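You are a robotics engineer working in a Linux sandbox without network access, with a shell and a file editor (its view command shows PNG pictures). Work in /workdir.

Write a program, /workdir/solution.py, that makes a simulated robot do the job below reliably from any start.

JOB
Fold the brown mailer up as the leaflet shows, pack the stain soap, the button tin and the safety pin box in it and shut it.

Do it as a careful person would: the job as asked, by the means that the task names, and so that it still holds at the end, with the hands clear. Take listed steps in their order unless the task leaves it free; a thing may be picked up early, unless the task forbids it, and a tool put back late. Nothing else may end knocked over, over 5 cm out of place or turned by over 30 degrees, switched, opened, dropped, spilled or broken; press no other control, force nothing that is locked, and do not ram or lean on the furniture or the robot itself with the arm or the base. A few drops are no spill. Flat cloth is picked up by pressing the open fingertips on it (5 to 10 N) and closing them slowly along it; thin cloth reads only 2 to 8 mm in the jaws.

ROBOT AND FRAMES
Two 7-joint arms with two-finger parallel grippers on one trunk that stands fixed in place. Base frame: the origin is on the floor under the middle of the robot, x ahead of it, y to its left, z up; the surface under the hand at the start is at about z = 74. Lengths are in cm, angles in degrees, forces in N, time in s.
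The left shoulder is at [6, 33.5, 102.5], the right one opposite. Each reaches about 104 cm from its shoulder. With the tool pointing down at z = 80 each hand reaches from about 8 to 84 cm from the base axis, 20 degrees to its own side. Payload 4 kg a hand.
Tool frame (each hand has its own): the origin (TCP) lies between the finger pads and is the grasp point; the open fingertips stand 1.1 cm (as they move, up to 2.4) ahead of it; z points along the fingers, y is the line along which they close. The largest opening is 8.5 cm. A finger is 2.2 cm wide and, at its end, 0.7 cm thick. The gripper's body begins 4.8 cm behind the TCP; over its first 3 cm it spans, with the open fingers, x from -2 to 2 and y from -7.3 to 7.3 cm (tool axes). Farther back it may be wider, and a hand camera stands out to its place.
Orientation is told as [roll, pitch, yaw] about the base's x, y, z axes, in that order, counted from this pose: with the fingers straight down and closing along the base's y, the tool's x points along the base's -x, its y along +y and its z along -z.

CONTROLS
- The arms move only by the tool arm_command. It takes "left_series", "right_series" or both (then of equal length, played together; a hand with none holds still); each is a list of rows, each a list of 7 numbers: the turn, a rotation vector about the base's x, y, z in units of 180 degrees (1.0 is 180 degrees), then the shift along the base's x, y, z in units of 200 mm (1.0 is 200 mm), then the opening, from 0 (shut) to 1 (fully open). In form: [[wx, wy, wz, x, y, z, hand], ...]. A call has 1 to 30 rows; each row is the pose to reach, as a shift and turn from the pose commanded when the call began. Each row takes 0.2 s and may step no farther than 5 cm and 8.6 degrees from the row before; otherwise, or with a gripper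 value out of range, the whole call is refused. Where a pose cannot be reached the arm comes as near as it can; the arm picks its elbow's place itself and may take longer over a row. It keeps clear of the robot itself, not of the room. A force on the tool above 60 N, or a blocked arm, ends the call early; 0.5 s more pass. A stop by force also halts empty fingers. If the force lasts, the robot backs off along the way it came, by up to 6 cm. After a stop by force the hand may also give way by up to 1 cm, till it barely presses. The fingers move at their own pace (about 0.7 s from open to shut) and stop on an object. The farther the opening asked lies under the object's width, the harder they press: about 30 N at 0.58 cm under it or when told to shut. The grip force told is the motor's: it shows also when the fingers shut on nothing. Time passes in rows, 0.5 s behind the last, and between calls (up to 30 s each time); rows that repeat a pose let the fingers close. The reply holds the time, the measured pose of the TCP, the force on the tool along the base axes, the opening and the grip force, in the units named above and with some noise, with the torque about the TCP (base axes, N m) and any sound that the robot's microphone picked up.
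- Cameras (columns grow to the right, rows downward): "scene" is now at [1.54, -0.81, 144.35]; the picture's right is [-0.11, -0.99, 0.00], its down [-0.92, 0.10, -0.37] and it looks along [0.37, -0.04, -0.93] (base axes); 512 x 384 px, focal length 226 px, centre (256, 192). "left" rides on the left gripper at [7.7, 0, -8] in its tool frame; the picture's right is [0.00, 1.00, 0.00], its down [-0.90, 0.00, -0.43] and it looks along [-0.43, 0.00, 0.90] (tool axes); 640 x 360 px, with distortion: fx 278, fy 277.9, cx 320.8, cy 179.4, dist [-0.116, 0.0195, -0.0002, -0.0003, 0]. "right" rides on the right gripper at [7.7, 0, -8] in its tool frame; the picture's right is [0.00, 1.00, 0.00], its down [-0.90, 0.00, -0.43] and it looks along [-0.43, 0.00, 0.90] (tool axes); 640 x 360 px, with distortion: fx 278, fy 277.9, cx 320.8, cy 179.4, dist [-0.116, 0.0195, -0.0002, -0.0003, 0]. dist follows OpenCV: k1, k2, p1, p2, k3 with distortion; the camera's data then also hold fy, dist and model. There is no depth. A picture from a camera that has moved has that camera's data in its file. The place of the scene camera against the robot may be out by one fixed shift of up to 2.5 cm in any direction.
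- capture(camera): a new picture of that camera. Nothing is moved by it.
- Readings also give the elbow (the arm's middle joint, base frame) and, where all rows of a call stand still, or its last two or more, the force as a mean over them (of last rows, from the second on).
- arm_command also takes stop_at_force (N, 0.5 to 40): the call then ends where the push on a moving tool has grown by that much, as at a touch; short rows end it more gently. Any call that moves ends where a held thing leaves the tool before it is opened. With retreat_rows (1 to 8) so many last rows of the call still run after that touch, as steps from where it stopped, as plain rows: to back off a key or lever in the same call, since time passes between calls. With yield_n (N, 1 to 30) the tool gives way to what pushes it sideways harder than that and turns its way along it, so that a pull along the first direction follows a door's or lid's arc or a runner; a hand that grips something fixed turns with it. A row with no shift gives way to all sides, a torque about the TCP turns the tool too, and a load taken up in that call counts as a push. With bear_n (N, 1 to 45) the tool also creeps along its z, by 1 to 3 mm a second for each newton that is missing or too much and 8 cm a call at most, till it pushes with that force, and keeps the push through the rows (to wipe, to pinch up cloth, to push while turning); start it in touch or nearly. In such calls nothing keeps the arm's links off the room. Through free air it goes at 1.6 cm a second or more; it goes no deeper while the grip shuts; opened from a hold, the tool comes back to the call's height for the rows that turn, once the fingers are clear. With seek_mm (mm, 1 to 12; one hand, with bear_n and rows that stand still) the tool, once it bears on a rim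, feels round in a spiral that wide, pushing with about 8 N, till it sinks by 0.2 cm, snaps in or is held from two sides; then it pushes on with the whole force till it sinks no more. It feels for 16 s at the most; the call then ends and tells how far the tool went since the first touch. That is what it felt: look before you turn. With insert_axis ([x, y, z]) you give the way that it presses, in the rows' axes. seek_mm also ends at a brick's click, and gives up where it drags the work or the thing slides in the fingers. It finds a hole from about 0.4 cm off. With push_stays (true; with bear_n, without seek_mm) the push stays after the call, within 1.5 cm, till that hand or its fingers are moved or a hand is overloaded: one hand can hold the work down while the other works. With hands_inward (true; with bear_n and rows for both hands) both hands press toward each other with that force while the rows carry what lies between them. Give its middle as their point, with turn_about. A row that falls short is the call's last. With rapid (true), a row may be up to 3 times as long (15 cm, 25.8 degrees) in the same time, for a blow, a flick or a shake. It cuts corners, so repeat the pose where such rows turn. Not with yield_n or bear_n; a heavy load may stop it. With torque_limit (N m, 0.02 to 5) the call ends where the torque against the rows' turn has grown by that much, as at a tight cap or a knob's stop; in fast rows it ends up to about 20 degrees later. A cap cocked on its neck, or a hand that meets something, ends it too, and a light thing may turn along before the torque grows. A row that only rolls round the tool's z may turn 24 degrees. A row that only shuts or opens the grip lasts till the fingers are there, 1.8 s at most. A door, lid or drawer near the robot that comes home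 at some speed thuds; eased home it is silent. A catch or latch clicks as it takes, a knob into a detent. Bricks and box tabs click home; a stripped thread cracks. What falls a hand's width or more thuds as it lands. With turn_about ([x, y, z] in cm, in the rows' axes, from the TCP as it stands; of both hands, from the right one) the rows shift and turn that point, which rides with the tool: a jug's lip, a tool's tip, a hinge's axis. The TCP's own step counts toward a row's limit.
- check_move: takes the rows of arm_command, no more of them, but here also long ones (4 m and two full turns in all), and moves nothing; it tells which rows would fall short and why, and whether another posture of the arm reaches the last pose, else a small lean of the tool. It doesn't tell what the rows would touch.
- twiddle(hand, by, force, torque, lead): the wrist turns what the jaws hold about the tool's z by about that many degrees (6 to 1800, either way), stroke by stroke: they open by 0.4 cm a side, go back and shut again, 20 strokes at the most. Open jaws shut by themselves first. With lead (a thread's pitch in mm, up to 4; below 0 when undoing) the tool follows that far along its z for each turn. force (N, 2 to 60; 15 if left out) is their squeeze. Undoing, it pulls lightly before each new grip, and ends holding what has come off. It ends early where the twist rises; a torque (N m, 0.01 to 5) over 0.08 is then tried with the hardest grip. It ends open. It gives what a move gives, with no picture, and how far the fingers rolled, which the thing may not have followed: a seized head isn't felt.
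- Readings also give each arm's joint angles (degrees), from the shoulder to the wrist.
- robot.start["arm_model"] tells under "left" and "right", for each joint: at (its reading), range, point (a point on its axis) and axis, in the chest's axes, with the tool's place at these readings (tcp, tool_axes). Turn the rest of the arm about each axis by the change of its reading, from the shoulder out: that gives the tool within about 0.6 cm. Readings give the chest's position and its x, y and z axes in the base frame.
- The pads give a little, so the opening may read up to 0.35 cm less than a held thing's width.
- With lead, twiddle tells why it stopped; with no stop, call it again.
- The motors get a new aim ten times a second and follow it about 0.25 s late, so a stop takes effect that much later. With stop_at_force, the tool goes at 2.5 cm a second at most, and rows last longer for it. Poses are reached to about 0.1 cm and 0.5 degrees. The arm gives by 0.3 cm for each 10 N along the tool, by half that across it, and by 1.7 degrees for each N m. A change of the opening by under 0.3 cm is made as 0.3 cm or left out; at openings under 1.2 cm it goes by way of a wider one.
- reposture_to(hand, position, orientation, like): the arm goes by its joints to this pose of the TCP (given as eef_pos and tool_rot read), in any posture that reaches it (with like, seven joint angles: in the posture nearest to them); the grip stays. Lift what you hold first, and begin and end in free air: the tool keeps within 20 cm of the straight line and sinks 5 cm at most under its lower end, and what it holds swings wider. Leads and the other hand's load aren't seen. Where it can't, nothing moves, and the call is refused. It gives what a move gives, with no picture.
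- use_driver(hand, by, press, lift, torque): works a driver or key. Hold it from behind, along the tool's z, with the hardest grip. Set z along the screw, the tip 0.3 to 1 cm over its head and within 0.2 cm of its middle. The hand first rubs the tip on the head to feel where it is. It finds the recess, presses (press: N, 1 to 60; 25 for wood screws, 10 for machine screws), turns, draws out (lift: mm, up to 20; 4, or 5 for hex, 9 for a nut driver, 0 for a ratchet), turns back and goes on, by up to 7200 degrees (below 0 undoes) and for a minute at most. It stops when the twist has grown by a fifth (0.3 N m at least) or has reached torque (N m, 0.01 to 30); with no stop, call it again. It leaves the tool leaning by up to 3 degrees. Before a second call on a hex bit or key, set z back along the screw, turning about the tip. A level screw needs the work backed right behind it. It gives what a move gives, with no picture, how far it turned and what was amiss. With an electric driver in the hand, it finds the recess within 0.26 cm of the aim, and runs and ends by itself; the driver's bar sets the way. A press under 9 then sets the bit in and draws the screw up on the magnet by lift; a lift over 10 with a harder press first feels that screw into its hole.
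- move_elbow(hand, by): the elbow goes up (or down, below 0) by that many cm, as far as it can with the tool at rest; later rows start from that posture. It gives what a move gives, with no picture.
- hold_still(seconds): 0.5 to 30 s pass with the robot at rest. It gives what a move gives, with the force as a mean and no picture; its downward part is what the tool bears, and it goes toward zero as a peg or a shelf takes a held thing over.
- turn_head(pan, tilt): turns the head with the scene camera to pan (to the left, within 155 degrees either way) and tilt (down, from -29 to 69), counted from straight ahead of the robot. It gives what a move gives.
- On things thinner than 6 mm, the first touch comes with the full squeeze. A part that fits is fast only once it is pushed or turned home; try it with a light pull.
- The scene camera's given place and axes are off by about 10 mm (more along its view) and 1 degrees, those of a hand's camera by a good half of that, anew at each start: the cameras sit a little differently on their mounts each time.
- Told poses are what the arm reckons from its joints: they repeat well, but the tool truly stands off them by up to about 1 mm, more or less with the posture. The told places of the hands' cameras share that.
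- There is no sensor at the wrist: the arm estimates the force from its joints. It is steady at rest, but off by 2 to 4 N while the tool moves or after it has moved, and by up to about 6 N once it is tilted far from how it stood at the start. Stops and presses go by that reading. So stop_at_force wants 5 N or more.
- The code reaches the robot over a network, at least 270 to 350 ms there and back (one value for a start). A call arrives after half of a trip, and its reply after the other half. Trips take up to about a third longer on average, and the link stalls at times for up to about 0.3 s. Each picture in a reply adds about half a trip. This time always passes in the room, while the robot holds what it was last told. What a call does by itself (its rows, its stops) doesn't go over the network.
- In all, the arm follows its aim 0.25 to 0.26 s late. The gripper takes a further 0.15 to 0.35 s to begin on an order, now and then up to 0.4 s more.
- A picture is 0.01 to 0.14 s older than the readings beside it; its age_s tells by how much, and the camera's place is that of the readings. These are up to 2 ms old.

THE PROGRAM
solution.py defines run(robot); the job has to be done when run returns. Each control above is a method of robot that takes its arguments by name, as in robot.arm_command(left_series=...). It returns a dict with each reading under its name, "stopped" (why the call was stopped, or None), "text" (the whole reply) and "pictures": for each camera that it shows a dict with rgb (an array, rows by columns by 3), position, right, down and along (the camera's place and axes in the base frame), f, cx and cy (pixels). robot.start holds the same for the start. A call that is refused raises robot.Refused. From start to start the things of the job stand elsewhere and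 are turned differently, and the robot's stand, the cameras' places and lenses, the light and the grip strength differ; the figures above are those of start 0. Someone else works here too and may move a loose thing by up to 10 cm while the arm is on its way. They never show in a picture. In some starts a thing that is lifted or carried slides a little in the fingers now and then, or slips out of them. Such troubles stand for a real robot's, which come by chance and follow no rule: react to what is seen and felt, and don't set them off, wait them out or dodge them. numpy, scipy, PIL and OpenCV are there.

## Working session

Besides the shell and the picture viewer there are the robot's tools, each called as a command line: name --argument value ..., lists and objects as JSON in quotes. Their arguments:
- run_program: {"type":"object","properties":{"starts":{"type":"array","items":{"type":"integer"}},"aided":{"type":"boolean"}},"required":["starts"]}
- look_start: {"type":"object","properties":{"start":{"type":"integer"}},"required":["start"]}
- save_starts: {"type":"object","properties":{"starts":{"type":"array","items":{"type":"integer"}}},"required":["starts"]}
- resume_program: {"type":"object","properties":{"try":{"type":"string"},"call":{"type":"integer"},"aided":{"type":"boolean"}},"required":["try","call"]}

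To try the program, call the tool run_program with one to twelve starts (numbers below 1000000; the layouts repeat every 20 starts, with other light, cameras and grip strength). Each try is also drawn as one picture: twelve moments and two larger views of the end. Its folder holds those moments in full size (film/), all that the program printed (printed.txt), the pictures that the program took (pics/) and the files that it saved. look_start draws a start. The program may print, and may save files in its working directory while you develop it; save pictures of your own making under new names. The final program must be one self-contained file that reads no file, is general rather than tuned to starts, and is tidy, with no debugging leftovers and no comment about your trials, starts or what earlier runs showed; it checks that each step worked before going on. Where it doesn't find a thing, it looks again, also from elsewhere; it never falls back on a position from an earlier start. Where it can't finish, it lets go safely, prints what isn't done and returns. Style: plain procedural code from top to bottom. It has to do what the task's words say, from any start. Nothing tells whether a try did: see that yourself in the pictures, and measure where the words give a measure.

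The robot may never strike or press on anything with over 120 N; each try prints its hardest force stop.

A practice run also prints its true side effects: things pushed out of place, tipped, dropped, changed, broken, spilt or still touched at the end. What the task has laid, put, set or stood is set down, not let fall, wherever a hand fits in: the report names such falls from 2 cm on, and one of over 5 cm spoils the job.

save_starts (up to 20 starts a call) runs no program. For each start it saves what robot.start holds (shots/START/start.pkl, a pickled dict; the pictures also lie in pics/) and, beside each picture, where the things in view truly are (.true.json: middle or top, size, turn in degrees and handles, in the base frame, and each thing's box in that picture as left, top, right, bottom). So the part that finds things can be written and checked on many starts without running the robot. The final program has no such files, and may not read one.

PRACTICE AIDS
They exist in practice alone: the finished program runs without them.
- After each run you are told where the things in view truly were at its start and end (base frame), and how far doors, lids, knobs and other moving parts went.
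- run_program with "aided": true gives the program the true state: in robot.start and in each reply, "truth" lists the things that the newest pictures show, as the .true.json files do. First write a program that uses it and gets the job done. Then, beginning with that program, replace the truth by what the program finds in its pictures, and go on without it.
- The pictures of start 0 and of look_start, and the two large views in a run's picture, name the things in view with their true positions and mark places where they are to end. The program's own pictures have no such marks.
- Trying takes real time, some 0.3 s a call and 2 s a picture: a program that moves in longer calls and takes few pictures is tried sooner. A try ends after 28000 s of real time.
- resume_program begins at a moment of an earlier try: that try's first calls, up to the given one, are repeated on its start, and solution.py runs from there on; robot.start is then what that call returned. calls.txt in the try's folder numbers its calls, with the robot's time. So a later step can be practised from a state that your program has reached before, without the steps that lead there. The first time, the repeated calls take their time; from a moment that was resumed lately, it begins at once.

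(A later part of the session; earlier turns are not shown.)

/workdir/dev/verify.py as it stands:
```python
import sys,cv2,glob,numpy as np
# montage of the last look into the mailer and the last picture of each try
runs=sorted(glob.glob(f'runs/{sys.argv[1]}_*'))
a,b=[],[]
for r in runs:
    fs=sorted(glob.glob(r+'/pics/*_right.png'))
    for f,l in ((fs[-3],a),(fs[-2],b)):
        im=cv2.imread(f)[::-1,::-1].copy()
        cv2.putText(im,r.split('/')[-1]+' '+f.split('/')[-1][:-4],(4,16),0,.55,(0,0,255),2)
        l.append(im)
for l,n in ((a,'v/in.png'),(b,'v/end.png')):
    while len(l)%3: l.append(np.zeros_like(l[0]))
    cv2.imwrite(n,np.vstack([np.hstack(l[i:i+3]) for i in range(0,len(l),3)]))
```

run_program --starts '[150,151,152,153,154,155,156,157,158,159]'

```text
start 150: the program ran to its end; ended at 1256 s after 462 calls; force stops 0; side effects: none; picture: runs/102_start150/film.png
truly, at the start (base frame, cm): brown mailer middle [43.7, 26.6, 74.1], turned -122.0 degrees; stain soap middle [48.4, -17.4, 75.7], turned 22.0 degrees; brown mailer inside top [44.0, 26.4, 74.3], turned -122.0 degrees; button tin middle [51.1, -25.9, 75.7], turned 18.0 degrees; safety pin box middle [45.8, -9.3, 75.7], turned 13.0 degrees; goods board middle [48.4, -17.4, 74.4], turned 18.0 degrees; brown mailer left outer wall middle [50.2, 37.3, 74.1], turned to -0.0 degrees (shut 90.0, open 0.0); brown mailer front wall middle [36.2, 31.2, 74.1], turned to 0.0 degrees (shut 90.0, open 0.0); brown mailer back wall middle [51.2, 22.0, 74.1], turned to -0.0 degrees (shut 90.0, open 0.0); brown mailer left front ear middle [42.3, 41.0, 74.1], turned to -0.0 degrees (shut 90.0, open 0.0); brown mailer right lid wing middle [53.0, 8.5, 74.1], turned to 0.0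 degrees (shut 90.0, open 0.0); brown mailer left back ear middle [57.1, 31.8, 74.1], turned to 0.0 degrees (shut 90.0, open 0.0); brown mailer left wall top middle [52.1, 40.2, 74.1], turned to 0.0 degrees (shut 90.0, open 0.0); brown mailer right back ear middle [45.0, 12.3, 74.1], turned to 0.0 degrees (shut 90.0, open 0.0); brown mailer left inner wall middle [53.9, 43.1, 74.1], turned to 0.0 degrees (shut 90.0, open 0.0); brown mailer right outer wall middle [37.1, 16.0, 74.1], turned to -0.0 degrees (shut 90.0, open 0.0)
truly, at the end (base frame, cm): brown mailer right wall top middle [43.2, 2.7, 80.5], turned to 85.7 degrees (shut 90.0, open 0.0); brown mailer left wall top middle [43.1, 20.8, 80.5], turned to 89.5 degrees (shut 90.0, open 0.0); brown mailer right outer wall middle [43.2, 2.4, 77.3], turned to 89.6 degrees (shut 90.0, open 0.0); brown mailer right lid wing middle [43.3, 3.5, 77.9], turned to 89.1 degrees (shut 90.0, open 0.0); brown mailer left outer wall middle [43.1, 21.1, 77.3], turned to 89.6 degrees (shut 90.0, open 0.0); brown mailer right inner wall middle [43.2, 3.1, 77.4], turned to 93.6 degrees (shut 90.0, open 0.0); brown mailer left lid wing middle [43.2, 19.9, 77.9], turned to 90.7 degrees (shut 90.0, open 0.0); brown mailer left inner wall middle [43.1, 20.4, 77.4], turned to 89.9 degrees (shut 90.0, open 0.0); goods board middle [48.4, -17.4, 74.4], turned 18.0 degrees; brown mailer lid middle [43.2, 11.7, 80.2], turned to 91.0 degrees (shut 90.0, open 0.0); brown mailer back wall middle [48.7, 11.8, 77.3], turned to 91.2 degrees (shut 90.0, open 0.0); brown mailer tuck flap middle [37.8, 11.7, 77.2], turned to 88.6 degrees (shut 90.0, open 0.0); brown mailer front wall middle [37.5, 11.7, 77.3], turned to 89.2 degrees (shut 90.0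, open 0.0); mailer leaflet middle [67.5, 59.0, 88.3], turned -90.0 degrees; orange t-shirt middle [42.1, 72.6, 77.7], its own corners (two of the hem, then the upper outer ends) [[42.6, 64.7, 74.6], [41.7, 71.9, 74.6], [51.9, 77.5, 74.6], [34.4, 67.1, 74.6]], the middle of its top edge [44.4, 81.0, 75.0], 20% lying open; dryer basket middle [43.0, 72.3, 78.5], turned 0.0 degrees
truly, parts that move: brown mailer left outer wall turns from 90 (shut) to 0 (open) degrees: -0 at the start, -0.1 to 90.4 on the way, 89.6 at the end; brown mailer front wall turns from 90 (shut) to 0 (open) degrees: 0 at the start, 0 to 136.9 on the way, 89.2 at the end; brown mailer back wall turns from 90 (shut) to 0 (open) degrees: -0 at the start, -0 to 134.9 on the way, 91.2 at the end; brown mailer left front ear turns from 90 (shut) to 0 (open) degrees: -0 at the start, -4.3 to 146.8 on the way, 89.5 at the end; brown mailer right lid wing turns from 90 (shut) to 0 (open) degrees: 0 at the start, -32.1 to 145 on the way, 89.1 at the end; brown mailer left back ear turns from 90 (shut) to 0 (open) degrees: 0 at the start, -1.1 to 146.6 on the way, 89.5 at the end; brown mailer left wall top turns from 90 (shut) to 0 (open) degrees: 0 at the start, 0 to 99.5 on the way, 89.5 at the end; brown mailer right back ear turns from 90 (shut) to 0 (open) degrees: 0 at the start, -1.1 to 145.9 on the way, 89.5 at the end

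start 151: the program ran to its end; ended at 1321 s after 486 calls; force stops 0; side effects: none; picture: runs/102_start151/film.png
truly, at the start (base frame, cm): brown mailer middle [46.3, 18.6, 74.1], turned -64.0 degrees; stain soap middle [52.4, -13.6, 75.7], turned -68.0 degrees; brown mailer inside top [46.7, 18.8, 74.3], turned -64.0 degrees; button tin middle [43.8, -16.4, 75.7], turned -72.0 degrees; safety pin box middle [60.4, -11.0, 75.7], turned -77.0 degrees; brown mailer left lid wing middle [57.3, 35.7, 74.1], turned to 0.0 degrees (shut 90.0, open 0.0); brown mailer back wall middle [54.2, 22.5, 74.1], turned to -0.0 degrees (shut 90.0, open 0.0); brown mailer lid middle [61.9, 26.3, 74.1], turned to -0.0 degrees (shut 90.0, open 0.0); brown mailer left back ear middle [49.0, 32.7, 74.1], turned to 0.0 degrees (shut 90.0, open 0.0); brown mailer tuck flap middle [69.4, 29.9, 74.1], turned to -0.0 degrees (shut 90.0, open 0.0); brown mailer left outer wall middle [40.8, 29.8, 74.1], turned to -0.0 degrees (shut 90.0, open 0.0); brown mailer right lid wing middle [66.6, 16.9, 74.1], turned to 0.0 degrees (shut 90.0, open 0.0); brown mailer left wall top middle [39.2, 32.9, 74.1], turned to 0.0 degrees (shut 90.0, open 0.0); brown mailer right back ear middle [59.1, 12.1, 74.1], turned to 0.0 degrees (shut 90.0, open 0.0); brown mailer left inner wall middle [37.7, 36.0, 74.1], turned to 0.0 degrees (shut 90.0, open 0.0); brown mailer right outer wall middle [51.8, 7.4, 74.1], turned to -0.0 degrees (shut 90.0, open 0.0)
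truly, at the end (base frame, cm): brown mailer right wall top middle [43.1, 1.3, 80.5], turned to 85.0 degrees (shut 90.0, open 0.0); brown mailer left wall top middle [42.8, 19.4, 80.5], turned to 89.0 degrees (shut 90.0, open 0.0); brown mailer right outer wall middle [43.1, 1.0, 77.3], turned to 89.6 degrees (shut 90.0, open 0.0); brown mailer left outer wall middle [42.8, 19.7, 77.3], turned to 89.6 degrees (shut 90.0, open 0.0); brown mailer right lid wing middle [43.2, 2.1, 77.9], turned to 89.1 degrees (shut 90.0, open 0.0); brown mailer left lid wing middle [42.9, 18.6, 77.9], turned to 89.2 degrees (shut 90.0, open 0.0); brown mailer right inner wall middle [43.1, 1.7, 77.4], turned to 94.3 degrees (shut 90.0, open 0.0); brown mailer left inner wall middle [42.8, 19.0, 77.4], turned to 90.3 degrees (shut 90.0, open 0.0); goods board middle [52.4, -13.6, 74.4], turned -72.0 degrees; brown mailer lid middle [43.0, 10.3, 80.2], turned to 91.1 degrees (shut 90.0, open 0.0); brown mailer back wall middle [48.5, 10.4, 77.3], turned to 91.2 degrees (shut 90.0, open 0.0); brown mailer tuck flap middle [37.6, 10.2, 77.2], turned to 88.5 degrees (shut 90.0, open 0.0); brown mailer front wall middle [37.3, 10.2, 77.3], turned to 89.2 degrees (shut 90.0, open 0.0); mailer leaflet middle [67.5, 59.0, 88.3], turned -90.0 degrees; orange t-shirt middle [42.1, 72.6, 77.7], its own corners (two of the hem, then the upper outer ends) [[42.5, 64.7, 74.6], [41.7, 71.9, 74.6], [51.9, 77.5, 74.6], [34.4, 67.1, 74.6]], the middle of its top edge [44.4, 81.0, 75.0], 20% lying open; dryer basket middle [43.0, 72.3, 78.5], turned 0.0 degrees
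truly, parts that move: brown mailer left lid wing turns from 90 (shut) to 0 (open) degrees: 0 at the start, 0 to 150.2 on the way, 89.2 at the end; brown mailer back wall turns from 90 (shut) to 0 (open) degrees: -0 at the start, -0 to 137.2 on the way, 91.2 at the end; brown mailer lid turns from 90 (shut) to 0 (open) degrees: -0 at the start, -38.4 to 91.2 on the way, 91.1 at the end; brown mailer left back ear turns from 90 (shut) to 0 (open) degrees: 0 at the start, -4.8 to 146.6 on the way, 89.5 at the end; brown mailer tuck flap turns from 90 (shut) to 0 (open) degrees: -0 at the start, -0 to 140.7 on the way, 88.5 at the end; brown mailer left outer wall turns from 90 (shut) to 0 (open) degrees: -0 at the start, -0.1 to 90.4 on the way, 89.6 at the end; brown mailer right lid wing turns from 90 (shut) to 0 (open) degrees: 0 at the start, -28.8 to 145.4 on the way, 89.1 at the end; brown mailer left wall top turns from 90 (shut) to 0 (open) degrees: 0 at the start, 0 to 99.1 on the way, 89 at the end

start 152: the program ran to its end; ended at 1261 s after 465 calls; force stops 0; side effects: none; picture: runs/102_start152/film.png
truly, at the start (base frame, cm): brown mailer middle [34.3, 19.8, 74.1], turned -83.0 degrees; stain soap middle [47.8, -19.1, 75.7], turned 65.0 degrees; brown mailer inside top [34.7, 19.8, 74.3], turned -83.0 degrees; button tin middle [55.7, -23.4, 75.7], turned 61.0 degrees; safety pin box middle [40.4, -15.1, 75.7], turned 56.0 degrees; brown mailer lid middle [51.6, 21.9, 74.1], turned to -0.0 degrees (shut 90.0, open 0.0); brown mailer back wall middle [43.0, 20.9, 74.1], turned to -0.0 degrees (shut 90.0, open 0.0); brown mailer left lid wing middle [50.3, 32.4, 74.1], turned to 0.0 degrees (shut 90.0, open 0.0);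 brown mailer left back ear middle [41.5, 32.3, 74.1], turned to 0.0 degrees (shut 90.0, open 0.0); goods board middle [47.8, -19.1, 74.4], turned 61.0 degrees; brown mailer tuck flap middle [59.8, 22.9, 74.1], turned to -0.0 degrees (shut 90.0, open 0.0); brown mailer right lid wing middle [52.9, 11.5, 74.1], turned to 0.0 degrees (shut 90.0, open 0.0); brown mailer right back ear middle [44.3, 9.4, 74.1], turned to 0.0 degrees (shut 90.0, open 0.0); brown mailer left outer wall middle [32.8, 32.2, 74.1], turned to -0.0 degrees (shut 90.0, open 0.0); brown mailer left wall top middle [32.3, 35.7, 74.1], turned to 0.0 degrees (shut 90.0, open 0.0); brown mailer right outer wall middle [35.8, 7.4, 74.1], turned to -0.0 degrees (shut 90.0, open 0.0)
truly, at the end (base frame, cm): brown mailer right wall top middle [42.8, 0.9, 80.5], turned to 83.3 degrees (shut 90.0, open 0.0); brown mailer left wall top middle [42.9, 19.0, 80.5], turned to 89.6 degrees (shut 90.0, open 0.0); brown mailer right outer wall middle [42.8, 0.6, 77.3], turned to 89.6 degrees (shut 90.0, open 0.0); brown mailer left outer wall middle [42.9, 19.3, 77.3], turned to 89.6 degrees (shut 90.0, open 0.0); brown mailer right lid wing middle [42.9, 1.7, 77.9], turned to 89.1 degrees (shut 90.0, open 0.0); brown mailer left lid wing middle [43.0, 18.2, 77.9], turned to 89.0 degrees (shut 90.0, open 0.0); brown mailer right inner wall middle [42.8, 1.3, 77.4], turned to 96.0 degrees (shut 90.0, open 0.0); brown mailer left inner wall middle [42.9, 18.6, 77.4], turned to 89.8 degrees (shut 90.0, open 0.0); goods board middle [47.8, -19.1, 74.4], turned 61.0 degrees; brown mailer lid middle [42.9, 10.0, 80.2], turned to 90.9 degrees (shut 90.0, open 0.0); brown mailer back wall middle [48.4, 9.9, 77.3],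 turned to 91.2 degrees (shut 90.0, open 0.0); brown mailer tuck flap middle [37.5, 10.0, 77.2], turned to 88.7 degrees (shut 90.0, open 0.0); brown mailer front wall middle [37.2, 10.0, 77.3], turned to 89.2 degrees (shut 90.0, open 0.0); mailer leaflet middle [67.5, 54.0, 88.3], turned -90.0 degrees; orange t-shirt middle [42.1, 67.6, 77.7], its own corners (two of the hem, then the upper outer ends) [[42.5, 59.7, 74.6], [41.7, 66.9, 74.6], [51.9, 72.5, 74.6], [34.4, 62.1, 74.6]], the middle of its top edge [44.4, 76.0, 75.0], 20% lying open; dryer basket middle [43.0, 67.3, 78.5], turned 0.0 degrees
truly, parts that move: brown mailer lid turns from 90 (shut) to 0 (open) degrees: -0 at the start, -38 to 91 on the way, 90.9 at the end; brown mailer back wall turns from 90 (shut) to 0 (open) degrees: -0 at the start, -0 to 136.6 on the way, 91.2 at the end; brown mailer left lid wing turns from 90 (shut) to 0 (open) degrees: 0 at the start, 0 to 150.8 on the way, 89 at the end; brown mailer left back ear turns from 90 (shut) to 0 (open) degrees: 0 at the start, -3.8 to 146.5 on the way, 89.5 at the end; brown mailer tuck flap turns from 90 (shut) to 0 (open) degrees: -0 at the start, -0 to 141.8 on the way, 88.7 at the end; brown mailer right lid wing turns from 90 (shut) to 0 (open) degrees: 0 at the start, -30 to 146.9 on the way, 89.1 at the end; brown mailer right back ear turns from 90 (shut) to 0 (open) degrees: 0 at the start, -3.8 to 146.2 on the way, 89.5 at the end; brown mailer left outer wall turns from 90 (shut) to 0 (open) degrees: -0 at the start, -0.1 to 90.4 on the way, 89.6 at the end

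start 153: the program ran to its end; ended at 1276 s after 467 calls; force stops 0; side effects: none; picture: runs/102_start153/film.png
truly, at the start (base frame, cm): brown mailer middle [43.2, 19.5, 74.1], turned -83.0 degrees; stain soap middle [55.7, -14.7, 75.7], turned 86.0 degrees; brown mailer inside top [43.6, 19.6, 74.3], turned -83.0 degrees; button tin middle [64.6, -16.0, 75.7], turned 82.0 degrees; safety pin box middle [47.3, -13.4, 75.7], turned 77.0 degrees; brown mailer back wall middle [52.0, 20.6, 74.1], turned to -0.0 degrees (shut 90.0, open 0.0); brown mailer left back ear middle [50.4, 32.0, 74.1], turned to 0.0 degrees (shut 90.0, open 0.0); goods board middle [55.7, -14.7, 74.4], turned 82.0 degrees; brown mailer left outer wall middle [41.7, 31.9, 74.1], turned to -0.0 degrees (shut 90.0, open 0.0); brown mailer lid middle [60.6, 21.7, 74.1], turned to -0.0 degrees (shut 90.0, open 0.0); brown mailer left lid wing middle [59.3, 32.1, 74.1], turned to 0.0 degrees (shut 90.0, open 0.0); brown mailer left wall top middle [41.3, 35.4, 74.1], turned to 0.0 degrees (shut 90.0, open 0.0); brown mailer right back ear middle [53.3, 9.2, 74.1], turned to 0.0 degrees (shut 90.0, open 0.0); brown mailer front wall middle [34.5, 18.5, 74.1], turned to 0.0 degrees (shut 90.0, open 0.0); brown mailer right outer wall middle [44.8, 7.1, 74.1], turned to -0.0 degrees (shut 90.0, open 0.0); brown mailer left front ear middle [33.2, 29.9, 74.1], turned to -0.0 degrees (shut 90.0, open 0.0)
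truly, at the end (base frame, cm): brown mailer left wall top middle [42.5, 18.9, 80.5], turned to 88.8 degrees (shut 90.0, open 0.0); brown mailer right wall top middle [42.4, 0.8, 80.5], turned to 85.7 degrees (shut 90.0, open 0.0); brown mailer left outer wall middle [42.5, 19.2, 77.3], turned to 89.6 degrees (shut 90.0, open 0.0); brown mailer right outer wall middle [42.3, 0.5, 77.3], turned to 89.6 degrees (shut 90.0, open 0.0); brown mailer right lid wing middle [42.4, 1.6, 77.9], turned to 89.0 degrees (shut 90.0, open 0.0); brown mailer left lid wing middle [42.6, 18.0, 77.9], turned to 90.9 degrees (shut 90.0, open 0.0); brown mailer right inner wall middle [42.4, 1.2, 77.4], turned to 93.6 degrees (shut 90.0, open 0.0); brown mailer left inner wall middle [42.5, 18.5, 77.4], turned to 90.6 degrees (shut 90.0, open 0.0); goods board middle [55.7, -14.7, 74.4], turned 82.0 degrees; brown mailer lid middle [42.5, 9.9, 80.3], turned to 90.7 degrees (shut 90.0, open 0.0); brown mailer back wall middle [48.0, 9.8, 77.3], turned to 91.1 degrees (shut 90.0, open 0.0); brown mailer front wall middle [36.7, 9.9, 77.3], turned to 89.3 degrees (shut 90.0, open 0.0); mailer leaflet middle [67.5, 59.0, 88.3], turned -90.0 degrees; orange t-shirt middle [42.1, 72.6, 77.7], its own corners (two of the hem, then the upper outer ends) [[42.6, 64.7, 74.6], [41.7, 71.9, 74.6], [51.9, 77.5, 74.6], [34.4, 67.1, 74.6]], the middle of its top edge [44.4, 81.0, 75.0], 20% lying open; dryer basket middle [43.0, 72.3, 78.5], turned 0.0 degrees
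truly, parts that move: brown mailer back wall turns from 90 (shut) to 0 (open) degrees: -0 at the start, -0 to 137.2 on the way, 91.1 at the end; brown mailer left back ear turns from 90 (shut) to 0 (open) degrees: 0 at the start, -4.9 to 149.2 on the way, 89.5 at the end; brown mailer left outer wall turns from 90 (shut) to 0 (open) degrees: -0 at the start, -0.1 to 90.4 on the way, 89.6 at the end; brown mailer lid turns from 90 (shut) to 0 (open) degrees: -0 at the start, -39.3 to 90.8 on the way, 90.7 at the end; brown mailer left lid wing turns from 90 (shut) to 0 (open) degrees: 0 at the start, 0 to 153.7 on the way, 90.9 at the end; brown mailer left wall top turns from 90 (shut) to 0 (open) degrees: 0 at the start, 0 to 99.4 on the way, 88.8 at the end; brown mailer right back ear turns from 90 (shut) to 0 (open) degrees: 0 at the start, -4.9 to 143 on the way, 89.5 at the end; brown mailer front wall turns from 90 (shut) to 0 (open) degrees: 0 at the start, 0 to 136.5 on the way, 89.3 at the end

start 154: the program ran to its end; ended at 1310 s after 468 calls; force stops 0; side effects: none; picture: runs/102_start154/film.png
truly, at the start (base frame, cm): brown mailer middle [36.8, 29.0, 74.1], turned -88.0 degrees; stain soap middle [54.5, -9.3, 75.7], turned 109.0 degrees; brown mailer inside top [37.2, 29.0, 74.3], turned -88.0 degrees; button tin middle [63.1, -7.0, 75.7], turned 105.0 degrees; safety pin box middle [46.2, -11.5, 75.7], turned 100.0 degrees; goods board middle [54.5, -9.3, 74.4], turned 105.0 degrees; brown mailer back wall middle [45.7, 29.3, 74.1], turned to -0.0 degrees (shut 90.0, open 0.0); brown mailer lid middle [54.3, 29.6, 74.1], turned to -0.0 degrees (shut 90.0, open 0.0); brown mailer left back ear middle [45.1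, 40.8, 74.1], turned to 0.0 degrees (shut 90.0, open 0.0); brown mailer left lid wing middle [53.9, 40.2, 74.1], turned to 0.0 degrees (shut 90.0, open 0.0); brown mailer right back ear middle [45.9, 17.8, 74.1], turned to 0.0 degrees (shut 90.0, open 0.0); brown mailer right lid wing middle [54.7, 19.1, 74.1], turned to 0.0 degrees (shut 90.0, open 0.0); brown mailer tuck flap middle [62.5, 29.9, 74.1], turned to -0.0 degrees (shut 90.0, open 0.0); brown mailer left outer wall middle [36.4, 41.5, 74.1], turned to -0.0 degrees (shut 90.0, open 0.0); brown mailer right inner wall middle [37.6, 9.6, 74.1], turned to 0.0 degrees (shut 90.0, open 0.0); brown mailer left wall top middle [36.3, 45.0, 74.1], turned to 0.0 degrees (shut 90.0, open 0.0)
truly, at the end (base frame, cm): brown mailer left wall top middle [42.7, 20.1, 80.4], turned to 91.3 degrees (shut 90.0, open 0.0); brown mailer right wall top middle [42.9, 2.0, 80.5], turned to 85.8 degrees (shut 90.0, open 0.0); brown mailer left outer wall middle [42.7, 20.4, 77.3], turned to 89.6 degrees (shut 90.0, open 0.0); brown mailer left lid wing middle [42.8, 19.3, 78.0], turned to 89.2 degrees (shut 90.0, open 0.0); brown mailer right outer wall middle [42.9, 1.7, 77.3], turned to 89.6 degrees (shut 90.0, open 0.0); brown mailer right lid wing middle [43.0, 2.8, 78.0], turned to 89.0 degrees (shut 90.0, open 0.0); brown mailer left inner wall middle [42.7, 19.7, 77.3], turned to 88.0 degrees (shut 90.0, open 0.0); brown mailer right inner wall middle [42.9, 2.4, 77.4], turned to 93.5 degrees (shut 90.0, open 0.0); goods board middle [54.5, -9.3, 74.4], turned 105.0 degrees; brown mailer lid middle [42.8, 11.1, 80.3], turned to 90.4 degrees (shut 90.0, open 0.0); brown mailer back wall middle [48.4, 11.1, 77.3],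 turned to 91.1 degrees (shut 90.0, open 0.0); brown mailer front wall middle [37.1, 11.0, 77.3], turned to 89.3 degrees (shut 90.0, open 0.0); mailer leaflet middle [67.5, 64.0, 88.3], turned -90.0 degrees
truly, parts that move: brown mailer back wall turns from 90 (shut) to 0 (open) degrees: -0 at the start, -0 to 134.8 on the way, 91.1 at the end; brown mailer lid turns from 90 (shut) to 0 (open) degrees: -0 at the start, -36.3 to 90.4 on the way, 90.4 at the end; brown mailer left back ear turns from 90 (shut) to 0 (open) degrees: 0 at the start, -1 to 145.7 on the way, 89.5 at the end; brown mailer left lid wing turns from 90 (shut) to 0 (open) degrees: 0 at the start, 0 to 150.2 on the way, 89.2 at the end; brown mailer right back ear turns from 90 (shut) to 0 (open) degrees: 0 at the start, -1 to 146.1 on the way, 89.5 at the end; brown mailer right lid wing turns from 90 (shut) to 0 (open) degrees: 0 at the start, -29.4 to 146.7 on the way, 89 at the end; brown mailer tuck flap turns from 90 (shut) to 0 (open) degrees: -0 at the start, -0 to 141.4 on the way, 89.3 at the end; brown mailer left outer wall turns from 90 (shut) to 0 (open) degrees: -0 at the start, -0.1 to 90.4 on the way, 89.6 at the end

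start 155: the program ran to its end; ended at 1246 s after 447 calls; force stops 0; side effects: none; picture: runs/102_start155/film.png
truly, at the start (base frame, cm): brown mailer middle [37.6, 12.8, 74.1], turned -92.0 degrees; stain soap middle [50.4, -28.5, 75.7], turned -97.0 degrees; brown mailer inside top [38.0, 12.8, 74.3], turned -92.0 degrees; button tin middle [41.5, -26.8, 75.7], turned -101.0 degrees; safety pin box middle [58.7, -30.1, 75.7], turned -106.0 degrees; goods board middle [50.4, -28.5, 74.4], turned -101.0 degrees; brown mailer back wall middle [46.4, 12.6, 74.1], turned to -0.0 degrees (shut 90.0, open 0.0); brown mailer lid middle [55.1, 12.4, 74.1], turned to -0.0 degrees (shut 90.0, open 0.0); brown mailer right back ear middle [46.0, 1.1, 74.1], turned to 0.0 degrees (shut 90.0, open 0.0); brown mailer left back ear middle [46.6, 24.1, 74.1], turned to 0.0 degrees (shut 90.0, open 0.0); brown mailer right outer wall middle [37.3, 0.3, 74.1], turned to -0.0 degrees (shut 90.0, open 0.0); brown mailer right lid wing middle [54.8, 1.9, 74.1], turned to 0.0 degrees (shut 90.0, open 0.0); brown mailer left outer wall middle [37.9, 25.3, 74.1], turned to -0.0 degrees (shut 90.0, open 0.0); brown mailer left lid wing middle [55.4, 22.9, 74.1], turned to 0.0 degrees (shut 90.0, open 0.0); brown mailer front wall middle [28.8, 13.1, 74.1], turned to 0.0 degrees (shut 90.0, open 0.0); brown mailer right wall top middle [37.2, -3.1, 74.1], turned to 0.0 degrees (shut 90.0, open 0.0)
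truly, at the end (base frame, cm): brown mailer right wall top middle [42.8, 1.3, 80.5], turned to 86.8 degrees (shut 90.0, open 0.0); brown mailer left wall top middle [43.7, 19.3, 80.5], turned to 87.4 degrees (shut 90.0, open 0.0); brown mailer right outer wall middle [42.8, 1.0, 77.3], turned to 89.6 degrees (shut 90.0, open 0.0); brown mailer left outer wall middle [43.7, 19.7, 77.3], turned to 89.6 degrees (shut 90.0, open 0.0); brown mailer right lid wing middle [42.9, 2.1, 78.0], turned to 89.0 degrees (shut 90.0, open 0.0); brown mailer left lid wing middle [43.7, 18.6, 78.0], turned to 89.0 degrees (shut 90.0, open 0.0); brown mailer right inner wall middle [42.8, 1.7, 77.4], turned to 92.5 degrees (shut 90.0, open 0.0); brown mailer left inner wall middle [43.7, 19.0, 77.4], turned to 92.0 degrees (shut 90.0, open 0.0); brown mailer lid middle [43.2, 10.3, 80.3], turned to 90.3 degrees (shut 90.0, open 0.0); goods board middle [50.4, -28.5, 74.4], turned -101.0 degrees; brown mailer tuck flap middle [37.8, 10.6, 77.4], turned to 89.3 degrees (shut 90.0, open 0.0); brown mailer back wall middle [48.8, 10.1, 77.3], turned to 91.2 degrees (shut 90.0, open 0.0); brown mailer front wall middle [37.5, 10.6, 77.3], turned to 89.2 degrees (shut 90.0, open 0.0); mailer leaflet middle [67.5, 49.0, 88.3], turned -90.0 degrees; orange t-shirt middle [42.1, 62.6, 77.7], its own corners (two of the hem, then the upper outer ends) [[42.5, 54.7, 74.6], [41.7, 61.9, 74.6], [51.9, 67.5, 74.6], [34.4, 57.1, 74.6]], the middle of its top edge [44.4, 71.0, 75.0], 20% lying open; dryer basket middle [43.0, 62.3, 78.5], turned 0.0 degrees
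truly, parts that move: brown mailer back wall turns from 90 (shut) to 0 (open) degrees: -0 at the start, -0 to 136 on the way, 91.2 at the end; brown mailer lid turns from 90 (shut) to 0 (open) degrees: -0 at the start, -37.1 to 90.4 on the way, 90.3 at the end; brown mailer right back ear turns from 90 (shut) to 0 (open) degrees: 0 at the start, -2.9 to 147 on the way, 89.5 at the end; brown mailer left back ear turns from 90 (shut) to 0 (open) degrees: 0 at the start, -2.9 to 147 on the way, 89.5 at the end; brown mailer right outer wall turns from 90 (shut) to 0 (open) degrees: -0 at the start, -0.1 to 90.4 on the way, 89.6 at the end; brown mailer right lid wing turns from 90 (shut) to 0 (open) degrees: 0 at the start, -31.8 to 149.1 on the way, 89 at the end; brown mailer left outer wall turns from 90 (shut) to 0 (open) degrees: -0 at the start, -0.1 to 90.4 on the way, 89.6 at the end; brown mailer left lid wing turns from 90 (shut) to 0 (open) degrees: 0 at the start, 0 to 148 on the way, 89 at the end

start 156: the program ran to its end; ended at 1300 s after 468 calls; force stops 0; side effects: none; picture: runs/102_start156/film.png
truly, at the start (base frame, cm): brown mailer middle [38.3, 17.8, 74.1], turned -60.0 degrees; stain soap middle [49.7, -17.3, 75.7], turned 83.0 degrees; brown mailer inside top [38.6, 18.0, 74.3], turned -60.0 degrees; button tin middle [58.6, -19.0, 75.7], turned 79.0 degrees; safety pin box middle [41.4, -15.7, 75.7], turned 74.0 degrees; goods board middle [49.7, -17.3, 74.4], turned 79.0 degrees; brown mailer back wall middle [45.9, 22.3, 74.1], turned to -0.0 degrees (shut 90.0, open 0.0); brown mailer lid middle [53.4, 26.6, 74.1], turned to -0.0 degrees (shut 90.0, open 0.0); brown mailer right lid wing middle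 [58.7, 17.5, 74.1], turned to 0.0 degrees (shut 90.0, open 0.0); brown mailer right back ear middle [51.5, 12.2, 74.1], turned to 0.0 degrees (shut 90.0, open 0.0); brown mailer left lid wing middle [48.1, 35.7, 74.1], turned to 0.0 degrees (shut 90.0, open 0.0); brown mailer left back ear middle [40.0, 32.1, 74.1], turned to 0.0 degrees (shut 90.0, open 0.0); brown mailer tuck flap middle [60.5, 30.7, 74.1], turned to -0.0 degrees (shut 90.0, open 0.0); brown mailer right outer wall middle [44.6, 7.0, 74.1], turned to -0.0 degrees (shut 90.0, open 0.0); brown mailer right inner wall middle [48.0, 1.0, 74.1], turned to 0.0 degrees (shut 90.0, open 0.0); brown mailer left outer wall middle [32.0, 28.7, 74.1], turned to -0.0 degrees (shut 90.0, open 0.0)
truly, at the end (base frame, cm): brown mailer left wall top middle [42.8, 18.9, 80.5], turned to 88.6 degrees (shut 90.0, open 0.0); brown mailer right wall top middle [42.9, 0.9, 80.5], turned to 85.4 degrees (shut 90.0, open 0.0); brown mailer left outer wall middle [42.8, 19.3, 77.3], turned to 89.6 degrees (shut 90.0, open 0.0); brown mailer right outer wall middle [42.9, 0.6, 77.3], turned to 89.6 degrees (shut 90.0, open 0.0); brown mailer left lid wing middle [42.9, 18.1, 77.9], turned to 91.0 degrees (shut 90.0, open 0.0); brown mailer right lid wing middle [42.9, 1.7, 77.9], turned to 89.1 degrees (shut 90.0, open 0.0); brown mailer left inner wall middle [42.8, 18.6, 77.4], turned to 90.7 degrees (shut 90.0, open 0.0); brown mailer right inner wall middle [42.9, 1.3, 77.4], turned to 93.9 degrees (shut 90.0, open 0.0); goods board middle [49.7, -17.3, 74.4], turned 79.0 degrees; brown mailer lid middle [42.9, 9.9, 80.2], turned to 91.1 degrees (shut 90.0, open 0.0); brown mailer back wall middle [48.4, 9.9, 77.3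], turned to 91.2 degrees (shut 90.0, open 0.0); brown mailer front wall middle [37.2, 9.9, 77.3], turned to 89.2 degrees (shut 90.0, open 0.0); mailer leaflet middle [67.5, 59.0, 88.3], turned -90.0 degrees; orange t-shirt middle [42.1, 72.6, 77.7], its own corners (two of the hem, then the upper outer ends) [[42.6, 64.7, 74.6], [41.7, 71.9, 74.6], [51.9, 77.5, 74.6], [34.4, 67.1, 74.6]], the middle of its top edge [44.4, 81.0, 75.0], 20% lying open; dryer basket middle [43.0, 72.3, 78.5], turned 0.0 degrees
truly, parts that move: brown mailer back wall turns from 90 (shut) to 0 (open) degrees: -0 at the start, -0 to 136.5 on the way, 91.2 at the end; brown mailer lid turns from 90 (shut) to 0 (open) degrees: -0 at the start, -37.9 to 91.2 on the way, 91.1 at the end; brown mailer right lid wing turns from 90 (shut) to 0 (open) degrees: 0 at the start, -30.3 to 147.5 on the way, 89.1 at the end; brown mailer right back ear turns from 90 (shut) to 0 (open) degrees: 0 at the start, -3.7 to 144.4 on the way, 89.5 at the end; brown mailer left lid wing turns from 90 (shut) to 0 (open) degrees: 0 at the start, 0 to 153.2 on the way, 91 at the end; brown mailer left back ear turns from 90 (shut) to 0 (open) degrees: 0 at the start, -3.7 to 147.3 on the way, 89.5 at the end; brown mailer tuck flap turns from 90 (shut) to 0 (open) degrees: -0 at the start, -0 to 141.7 on the way, 88.5 at the end; brown mailer right outer wall turns from 90 (shut) to 0 (open) degrees: -0 at the start, -0.1 to 90.4 on the way, 89.6 at the end

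start 157: the program ran to its end; ended at 1266 s after 459 calls; force stops 0; side effects: none; picture: runs/102_start157/film.png
truly, at the start (base frame, cm): brown mailer middle [37.0, 14.8, 74.1], turned -111.0 degrees; stain soap middle [48.6, -22.1, 75.7], turned -103.0 degrees; brown mailer inside top [37.3, 14.6, 74.3], turned -111.0 degrees; button tin middle [40.0, -19.4, 75.7], turned -107.0 degrees; safety pin box middle [56.7, -24.6, 75.7], turned -112.0 degrees; goods board middle [48.6, -22.1, 74.4], turned -107.0 degrees; brown mailer back wall middle [45.2, 11.5, 74.1], turned to -0.0 degrees (shut 90.0, open 0.0); brown mailer lid middle [53.2, 8.4, 74.1], turned to -0.0 degrees (shut 90.0, open 0.0); brown mailer right back ear middle [40.8, 0.9, 74.1], turned to 0.0 degrees (shut 90.0, open 0.0); brown mailer left back ear middle [49.2, 22.3, 74.1], turned to 0.0 degrees (shut 90.0, open 0.0); brown mailer right lid wing middle [49.4, -1.4, 74.1], turned to 0.0 degrees (shut 90.0, open 0.0); brown mailer left lid wing middle [57.1, 18.2, 74.1], turned to 0.0 degrees (shut 90.0, open 0.0); brown mailer right outer wall middle [32.4, 3.1, 74.1], turned to -0.0 degrees (shut 90.0, open 0.0); brown mailer left outer wall middle [41.5, 26.4, 74.1], turned to -0.0 degrees (shut 90.0, open 0.0); brown mailer tuck flap middle [60.9, 5.4, 74.1], turned to -0.0 degrees (shut 90.0, open 0.0); brown mailer front wall middle [28.8, 18.0, 74.1], turned to 0.0 degrees (shut 90.0, open 0.0)
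truly, at the end (base frame, cm): brown mailer left wall top middle [39.8, 18.9, 80.4], turned to 90.5 degrees (shut 90.0, open 0.0); brown mailer right wall top middle [39.5, 0.8, 80.5], turned to 86.1 degrees (shut 90.0, open 0.0); brown mailer left outer wall middle [39.8, 19.2, 77.3], turned to 89.6 degrees (shut 90.0, open 0.0); brown mailer right outer wall middle [39.5, 0.5, 77.3], turned to 89.6 degrees (shut 90.0, open 0.0); brown mailer left lid wing middle [39.8, 18.0, 78.0], turned to 91.1 degrees (shut 90.0, open 0.0); brown mailer right lid wing middle [39.6, 1.6, 77.9], turned to 89.0 degrees (shut 90.0, open 0.0); brown mailer left inner wall middle [39.8, 18.5, 77.3], turned to 88.9 degrees (shut 90.0, open 0.0); brown mailer right inner wall middle [39.5, 1.2, 77.4], turned to 93.2 degrees (shut 90.0, open 0.0); goods board middle [48.6, -22.1, 74.4], turned -107.0 degrees; brown mailer lid middle [39.7, 9.8, 80.3], turned to 90.8 degrees (shut 90.0, open 0.0); brown mailer tuck flap middle [34.2, 9.9, 77.3], turned to 88.8 degrees (shut 90.0, open 0.0); brown mailer back wall middle [45.2, 9.8, 77.3], turned to 91.0 degrees (shut 90.0, open 0.0); brown mailer front wall middle [33.9, 9.9, 77.3], turned to 89.3 degrees (shut 90.0, open 0.0); mailer leaflet middle [62.5, 54.0, 88.3], turned -90.0 degrees; orange t-shirt middle [37.1, 67.6, 77.7], its own corners (two of the hem, then the upper outer ends) [[37.5, 59.7, 74.6], [36.7, 66.9, 74.6], [46.9, 72.5, 74.6], [29.4, 62.1, 74.6]], the middle of its top edge [39.4, 76.0, 75.0], 20% lying open; dryer basket middle [38.0, 67.3, 78.5], turned 0.0 degrees
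truly, parts that move: brown mailer back wall turns from 90 (shut) to 0 (open) degrees: -0 at the start, -0 to 137.2 on the way, 91 at the end; brown mailer lid turns from 90 (shut) to 0 (open) degrees: -0 at the start, -38.4 to 90.8 on the way, 90.8 at the end; brown mailer right back ear turns from 90 (shut) to 0 (open) degrees: 0 at the start, -4.8 to 147.4 on the way, 89.5 at the end; brown mailer left back ear turns from 90 (shut) to 0 (open) degrees: 0 at the start, -4.8 to 146.6 on the way, 89.5 at the end; brown mailer right lid wing turns from 90 (shut) to 0 (open) degrees: 0 at the start, -30.4 to 148.6 on the way, 89 at the end; brown mailer left lid wing turns from 90 (shut) to 0 (open) degrees: 0 at the start, 0 to 153.3 on the way, 91.1 at the end; brown mailer right outer wall turns from 90 (shut) to 0 (open) degrees: -0 at the start, -0.1 to 90.4 on the way, 89.6 at the end; brown mailer left outer wall turns from 90 (shut) to 0 (open) degrees: -0 at the start, -0.1 to 90.4 on the way, 89.6 at the end

start 158: the program ran to its end; ended at 1249 s after 460 calls; force stops 0; side effects: none; picture: runs/102_start158/film.png
truly, at the start (base frame, cm): brown mailer middle [39.8, 20.9, 74.1], turned -112.0 degrees; stain soap middle [45.0, -23.5, 75.7], turned -14.0 degrees; brown mailer inside top [40.2, 20.7, 74.3], turned -112.0 degrees; button tin middle [42.2, -32.1, 75.7], turned -18.0 degrees; safety pin box middle [47.6, -15.4, 75.7], turned -23.0 degrees; brown mailer left back ear middle [52.2, 28.3, 74.1], turned to 0.0 degrees (shut 90.0, open 0.0); brown mailer back wall middle [48.0, 17.6, 74.1], turned to -0.0 degrees (shut 90.0, open 0.0); brown mailer left outer wall middle [44.5, 32.5, 74.1], turned to -0.0 degrees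 (shut 90.0, open 0.0); brown mailer left lid wing middle [60.0, 24.1, 74.1], turned to 0.0 degrees (shut 90.0, open 0.0); brown mailer left wall top middle [45.8, 35.7, 74.1], turned to 0.0 degrees (shut 90.0, open 0.0); brown mailer lid middle [56.0, 14.3, 74.1], turned to -0.0 degrees (shut 90.0, open 0.0); brown mailer left inner wall middle [47.1, 38.9, 74.1], turned to 0.0 degrees (shut 90.0, open 0.0); brown mailer left front ear middle [36.1, 34.8, 74.1], turned to -0.0 degrees (shut 90.0, open 0.0); brown mailer front wall middle [31.7, 24.1, 74.1], turned to 0.0 degrees (shut 90.0, open 0.0); brown mailer right back ear middle [43.6, 7.0, 74.1], turned to 0.0 degrees (shut 90.0, open 0.0); brown mailer tuck flap middle [63.7, 11.3, 74.1], turned to -0.0 degrees (shut 90.0, open 0.0)
truly, at the end (base frame, cm): brown mailer right wall top middle [39.8, 1.0, 80.5], turned to 85.1 degrees (shut 90.0, open 0.0); brown mailer left wall top middle [39.6, 19.0, 80.5], turned to 89.2 degrees (shut 90.0, open 0.0); brown mailer right outer wall middle [39.8, 0.6, 77.3], turned to 89.6 degrees (shut 90.0, open 0.0); brown mailer left outer wall middle [39.6, 19.4, 77.3], turned to 89.6 degrees (shut 90.0, open 0.0); brown mailer right lid wing middle [39.9, 1.8, 77.9], turned to 89.1 degrees (shut 90.0, open 0.0); brown mailer left lid wing middle [39.7, 18.2, 77.9], turned to 89.0 degrees (shut 90.0, open 0.0); brown mailer right inner wall middle [39.8, 1.4, 77.4], turned to 94.3 degrees (shut 90.0, open 0.0); brown mailer left inner wall middle [39.6, 18.6, 77.4], turned to 90.2 degrees (shut 90.0, open 0.0); goods board middle [45.0, -23.5, 74.4], turned -18.0 degrees; brown mailer lid middle [39.7, 10.0, 80.2], turned to 91.1 degrees (shut 90.0, open 0.0); brown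 mailer back wall middle [45.3, 10.1, 77.3], turned to 91.2 degrees (shut 90.0, open 0.0); brown mailer tuck flap middle [34.3, 9.9, 77.2], turned to 88.5 degrees (shut 90.0, open 0.0); brown mailer front wall middle [34.0, 9.9, 77.3], turned to 89.2 degrees (shut 90.0, open 0.0); mailer leaflet middle [62.5, 54.0, 88.3], turned -90.0 degrees; orange t-shirt middle [37.1, 67.6, 77.7], its own corners (two of the hem, then the upper outer ends) [[37.5, 59.7, 74.6], [36.7, 66.9, 74.6], [46.9, 72.5, 74.6], [29.4, 62.1, 74.6]], the middle of its top edge [39.4, 76.0, 75.0], 20% lying open; dryer basket middle [38.0, 67.3, 78.5], turned 0.0 degrees
truly, parts that move: brown mailer left back ear turns from 90 (shut) to 0 (open) degrees: 0 at the start, -1.3 to 143.3 on the way, 89.5 at the end; brown mailer back wall turns from 90 (shut) to 0 (open) degrees: -0 at the start, -0 to 135 on the way, 91.2 at the end; brown mailer left outer wall turns from 90 (shut) to 0 (open) degrees: -0 at the start, -0.1 to 90.4 on the way, 89.6 at the end; brown mailer left lid wing turns from 90 (shut) to 0 (open) degrees: 0 at the start, 0 to 148.9 on the way, 89 at the end; brown mailer left wall top turns from 90 (shut) to 0 (open) degrees: 0 at the start, 0 to 99.1 on the way, 89.2 at the end; brown mailer lid turns from 90 (shut) to 0 (open) degrees: -0 at the start, -36 to 91.2 on the way, 91.1 at the end; brown mailer left inner wall turns from 90 (shut) to 0 (open) degrees: 0 at the start, 0 to 109.6 on the way, 90.2 at the end; brown mailer left front ear turns from 90 (shut) to 0 (open) degrees: -0 at the start, -3.9 to 147.2 on the way, 89.5 at the end

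start 159: the program ran to its end; ended at 1241 s after 461 calls; force stops 0; side effects: none; picture: runs/102_start159/film.png
truly, at the start (base frame, cm): brown mailer middle [30.4, 16.8, 74.1], turned -97.0 degrees; stain soap middle [39.7, -19.0, 75.7], turned 82.0 degrees; brown mailer inside top [30.8, 16.7, 74.3], turned -97.0 degrees; button tin middle [48.5, -20.9, 75.7], turned 78.0 degrees; safety pin box middle [31.4, -17.2, 75.7], turned 73.0 degrees; goods board middle [39.7, -19.0, 74.4], turned 78.0 degrees; brown mailer back wall middle [39.2, 15.7, 74.1], turned to -0.0 degrees (shut 90.0, open 0.0); brown mailer lid middle [47.8, 14.7, 74.1], turned to -0.0 degrees (shut 90.0, open 0.0); brown mailer left lid wing middle [49.0, 25.2, 74.1], turned to 0.0 degrees (shut 90.0, open 0.0); brown mailer left back ear middle [40.4, 27.2, 74.1], turned to 0.0 degrees (shut 90.0, open 0.0); brown mailer right lid wing middle [46.6, 4.3, 74.1], turned to 0.0 degrees (shut 90.0, open 0.0); brown mailer right back ear middle [37.7, 4.3, 74.1], turned to 0.0 degrees (shut 90.0, open 0.0); brown mailer tuck flap middle [56.0, 13.8, 74.1], turned to -0.0 degrees (shut 90.0, open 0.0); brown mailer left outer wall middle [31.9, 29.2, 74.1], turned to -0.0 degrees (shut 90.0, open 0.0); brown mailer right outer wall middle [29.0, 4.4, 74.1], turned to -0.0 degrees (shut 90.0, open 0.0); brown mailer left wall top middle [32.3, 32.6, 74.1], turned to 0.0 degrees (shut 90.0, open 0.0)
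truly, at the end (base frame, cm): brown mailer right wall top middle [39.5, 1.0, 80.5], turned to 86.6 degrees (shut 90.0, open 0.0); brown mailer left wall top middle [39.5, 19.1, 80.5], turned to 89.9 degrees (shut 90.0, open 0.0); brown mailer right outer wall middle [39.5, 0.7, 77.3], turned to 89.6 degrees (shut 90.0, open 0.0); brown mailer left outer wall middle [39.5, 19.4, 77.3], turned to 89.6 degrees (shut 90.0, open 0.0); goods board middle [39.7, -19.0, 74.4], turned 78.0 degrees; brown mailer right lid wing middle [39.6, 1.8, 77.9], turned to 89.1 degrees (shut 90.0, open 0.0); brown mailer left lid wing middle [39.6, 18.1, 77.9], turned to 92.3 degrees (shut 90.0, open 0.0); brown mailer left inner wall middle [39.5, 18.7, 77.4], turned to 89.5 degrees (shut 90.0, open 0.0); brown mailer lid middle [39.5, 10.0, 80.2], turned to 91.1 degrees (shut 90.0, open 0.0); brown mailer back wall middle [45.1, 10.0, 77.3], turned to 91.2 degrees (shut 90.0, open 0.0); brown mailer tuck flap middle [34.1, 10.0, 77.2], turned to 88.5 degrees (shut 90.0, open 0.0); brown mailer front wall middle [33.8, 10.0, 77.3], turned to 89.2 degrees (shut 90.0, open 0.0); mailer leaflet middle [62.5, 54.0, 88.3], turned -90.0 degrees; orange t-shirt middle [37.1, 67.6, 77.7], its own corners (two of the hem, then the upper outer ends) [[37.5, 59.7, 74.6], [36.7, 66.9, 74.6], [46.9, 72.5, 74.6], [29.4, 62.1, 74.6]], the middle of its top edge [39.4, 76.0, 75.0], 20% lying open; dryer basket middle [38.0, 67.3, 78.5], turned 0.0 degrees
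truly, parts that move: brown mailer back wall turns from 90 (shut) to 0 (open) degrees: -0 at the start, -0 to 136.3 on the way, 91.2 at the end; brown mailer lid turns from 90 (shut) to 0 (open) degrees: -0 at the start, -37.8 to 91.1 on the way, 91.1 at the end; brown mailer left lid wing turns from 90 (shut) to 0 (open) degrees: 0 at the start, 0 to 155.3 on the way, 92.3 at the end; brown mailer left back ear turns from 90 (shut) to 0 (open) degrees: 0 at the start, -3.3 to 149.4 on the way, 89.5 at the end; brown mailer right lid wing turns from 90 (shut) to 0 (open) degrees: 0 at the start, -31 to 144.9 on the way, 89.1 at the end; brown mailer right back ear turns from 90 (shut) to 0 (open) degrees: 0 at the start, -3.3 to 144.2 on the way, 89.5 at the end; brown mailer tuck flap turns from 90 (shut) to 0 (open) degrees: -0 at the start, -0 to 141.6 on the way, 88.5 at the end; brown mailer left outer wall turns from 90 (shut) to 0 (open) degrees: -0 at the start, -0.1 to 90.4 on the way, 89.6 at the end
```

```bash
cd /workdir; python3 dev/verify.py 102; python3 -c "
import cv2,numpy as np
a=cv2.imread('v/in.png');b=cv2.imread('v/end.png')
t=lambda im,i:im[360*(i//3):360*(i//3+1),640*(i%3):640*(i%3+1)]
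c=lambda im:np.hstack([im[:300,:0],im[:300,150:520]])
rows=[np.hstack([c(t(im,i)) for i in r]) for r in (range(5),range(5,10)) for im in (a,b)]
cv2.imwrite('v/both.png',np.vstack(rows))"; cat runs/102_*/printed.txt | head
```

```text
(no output)
```

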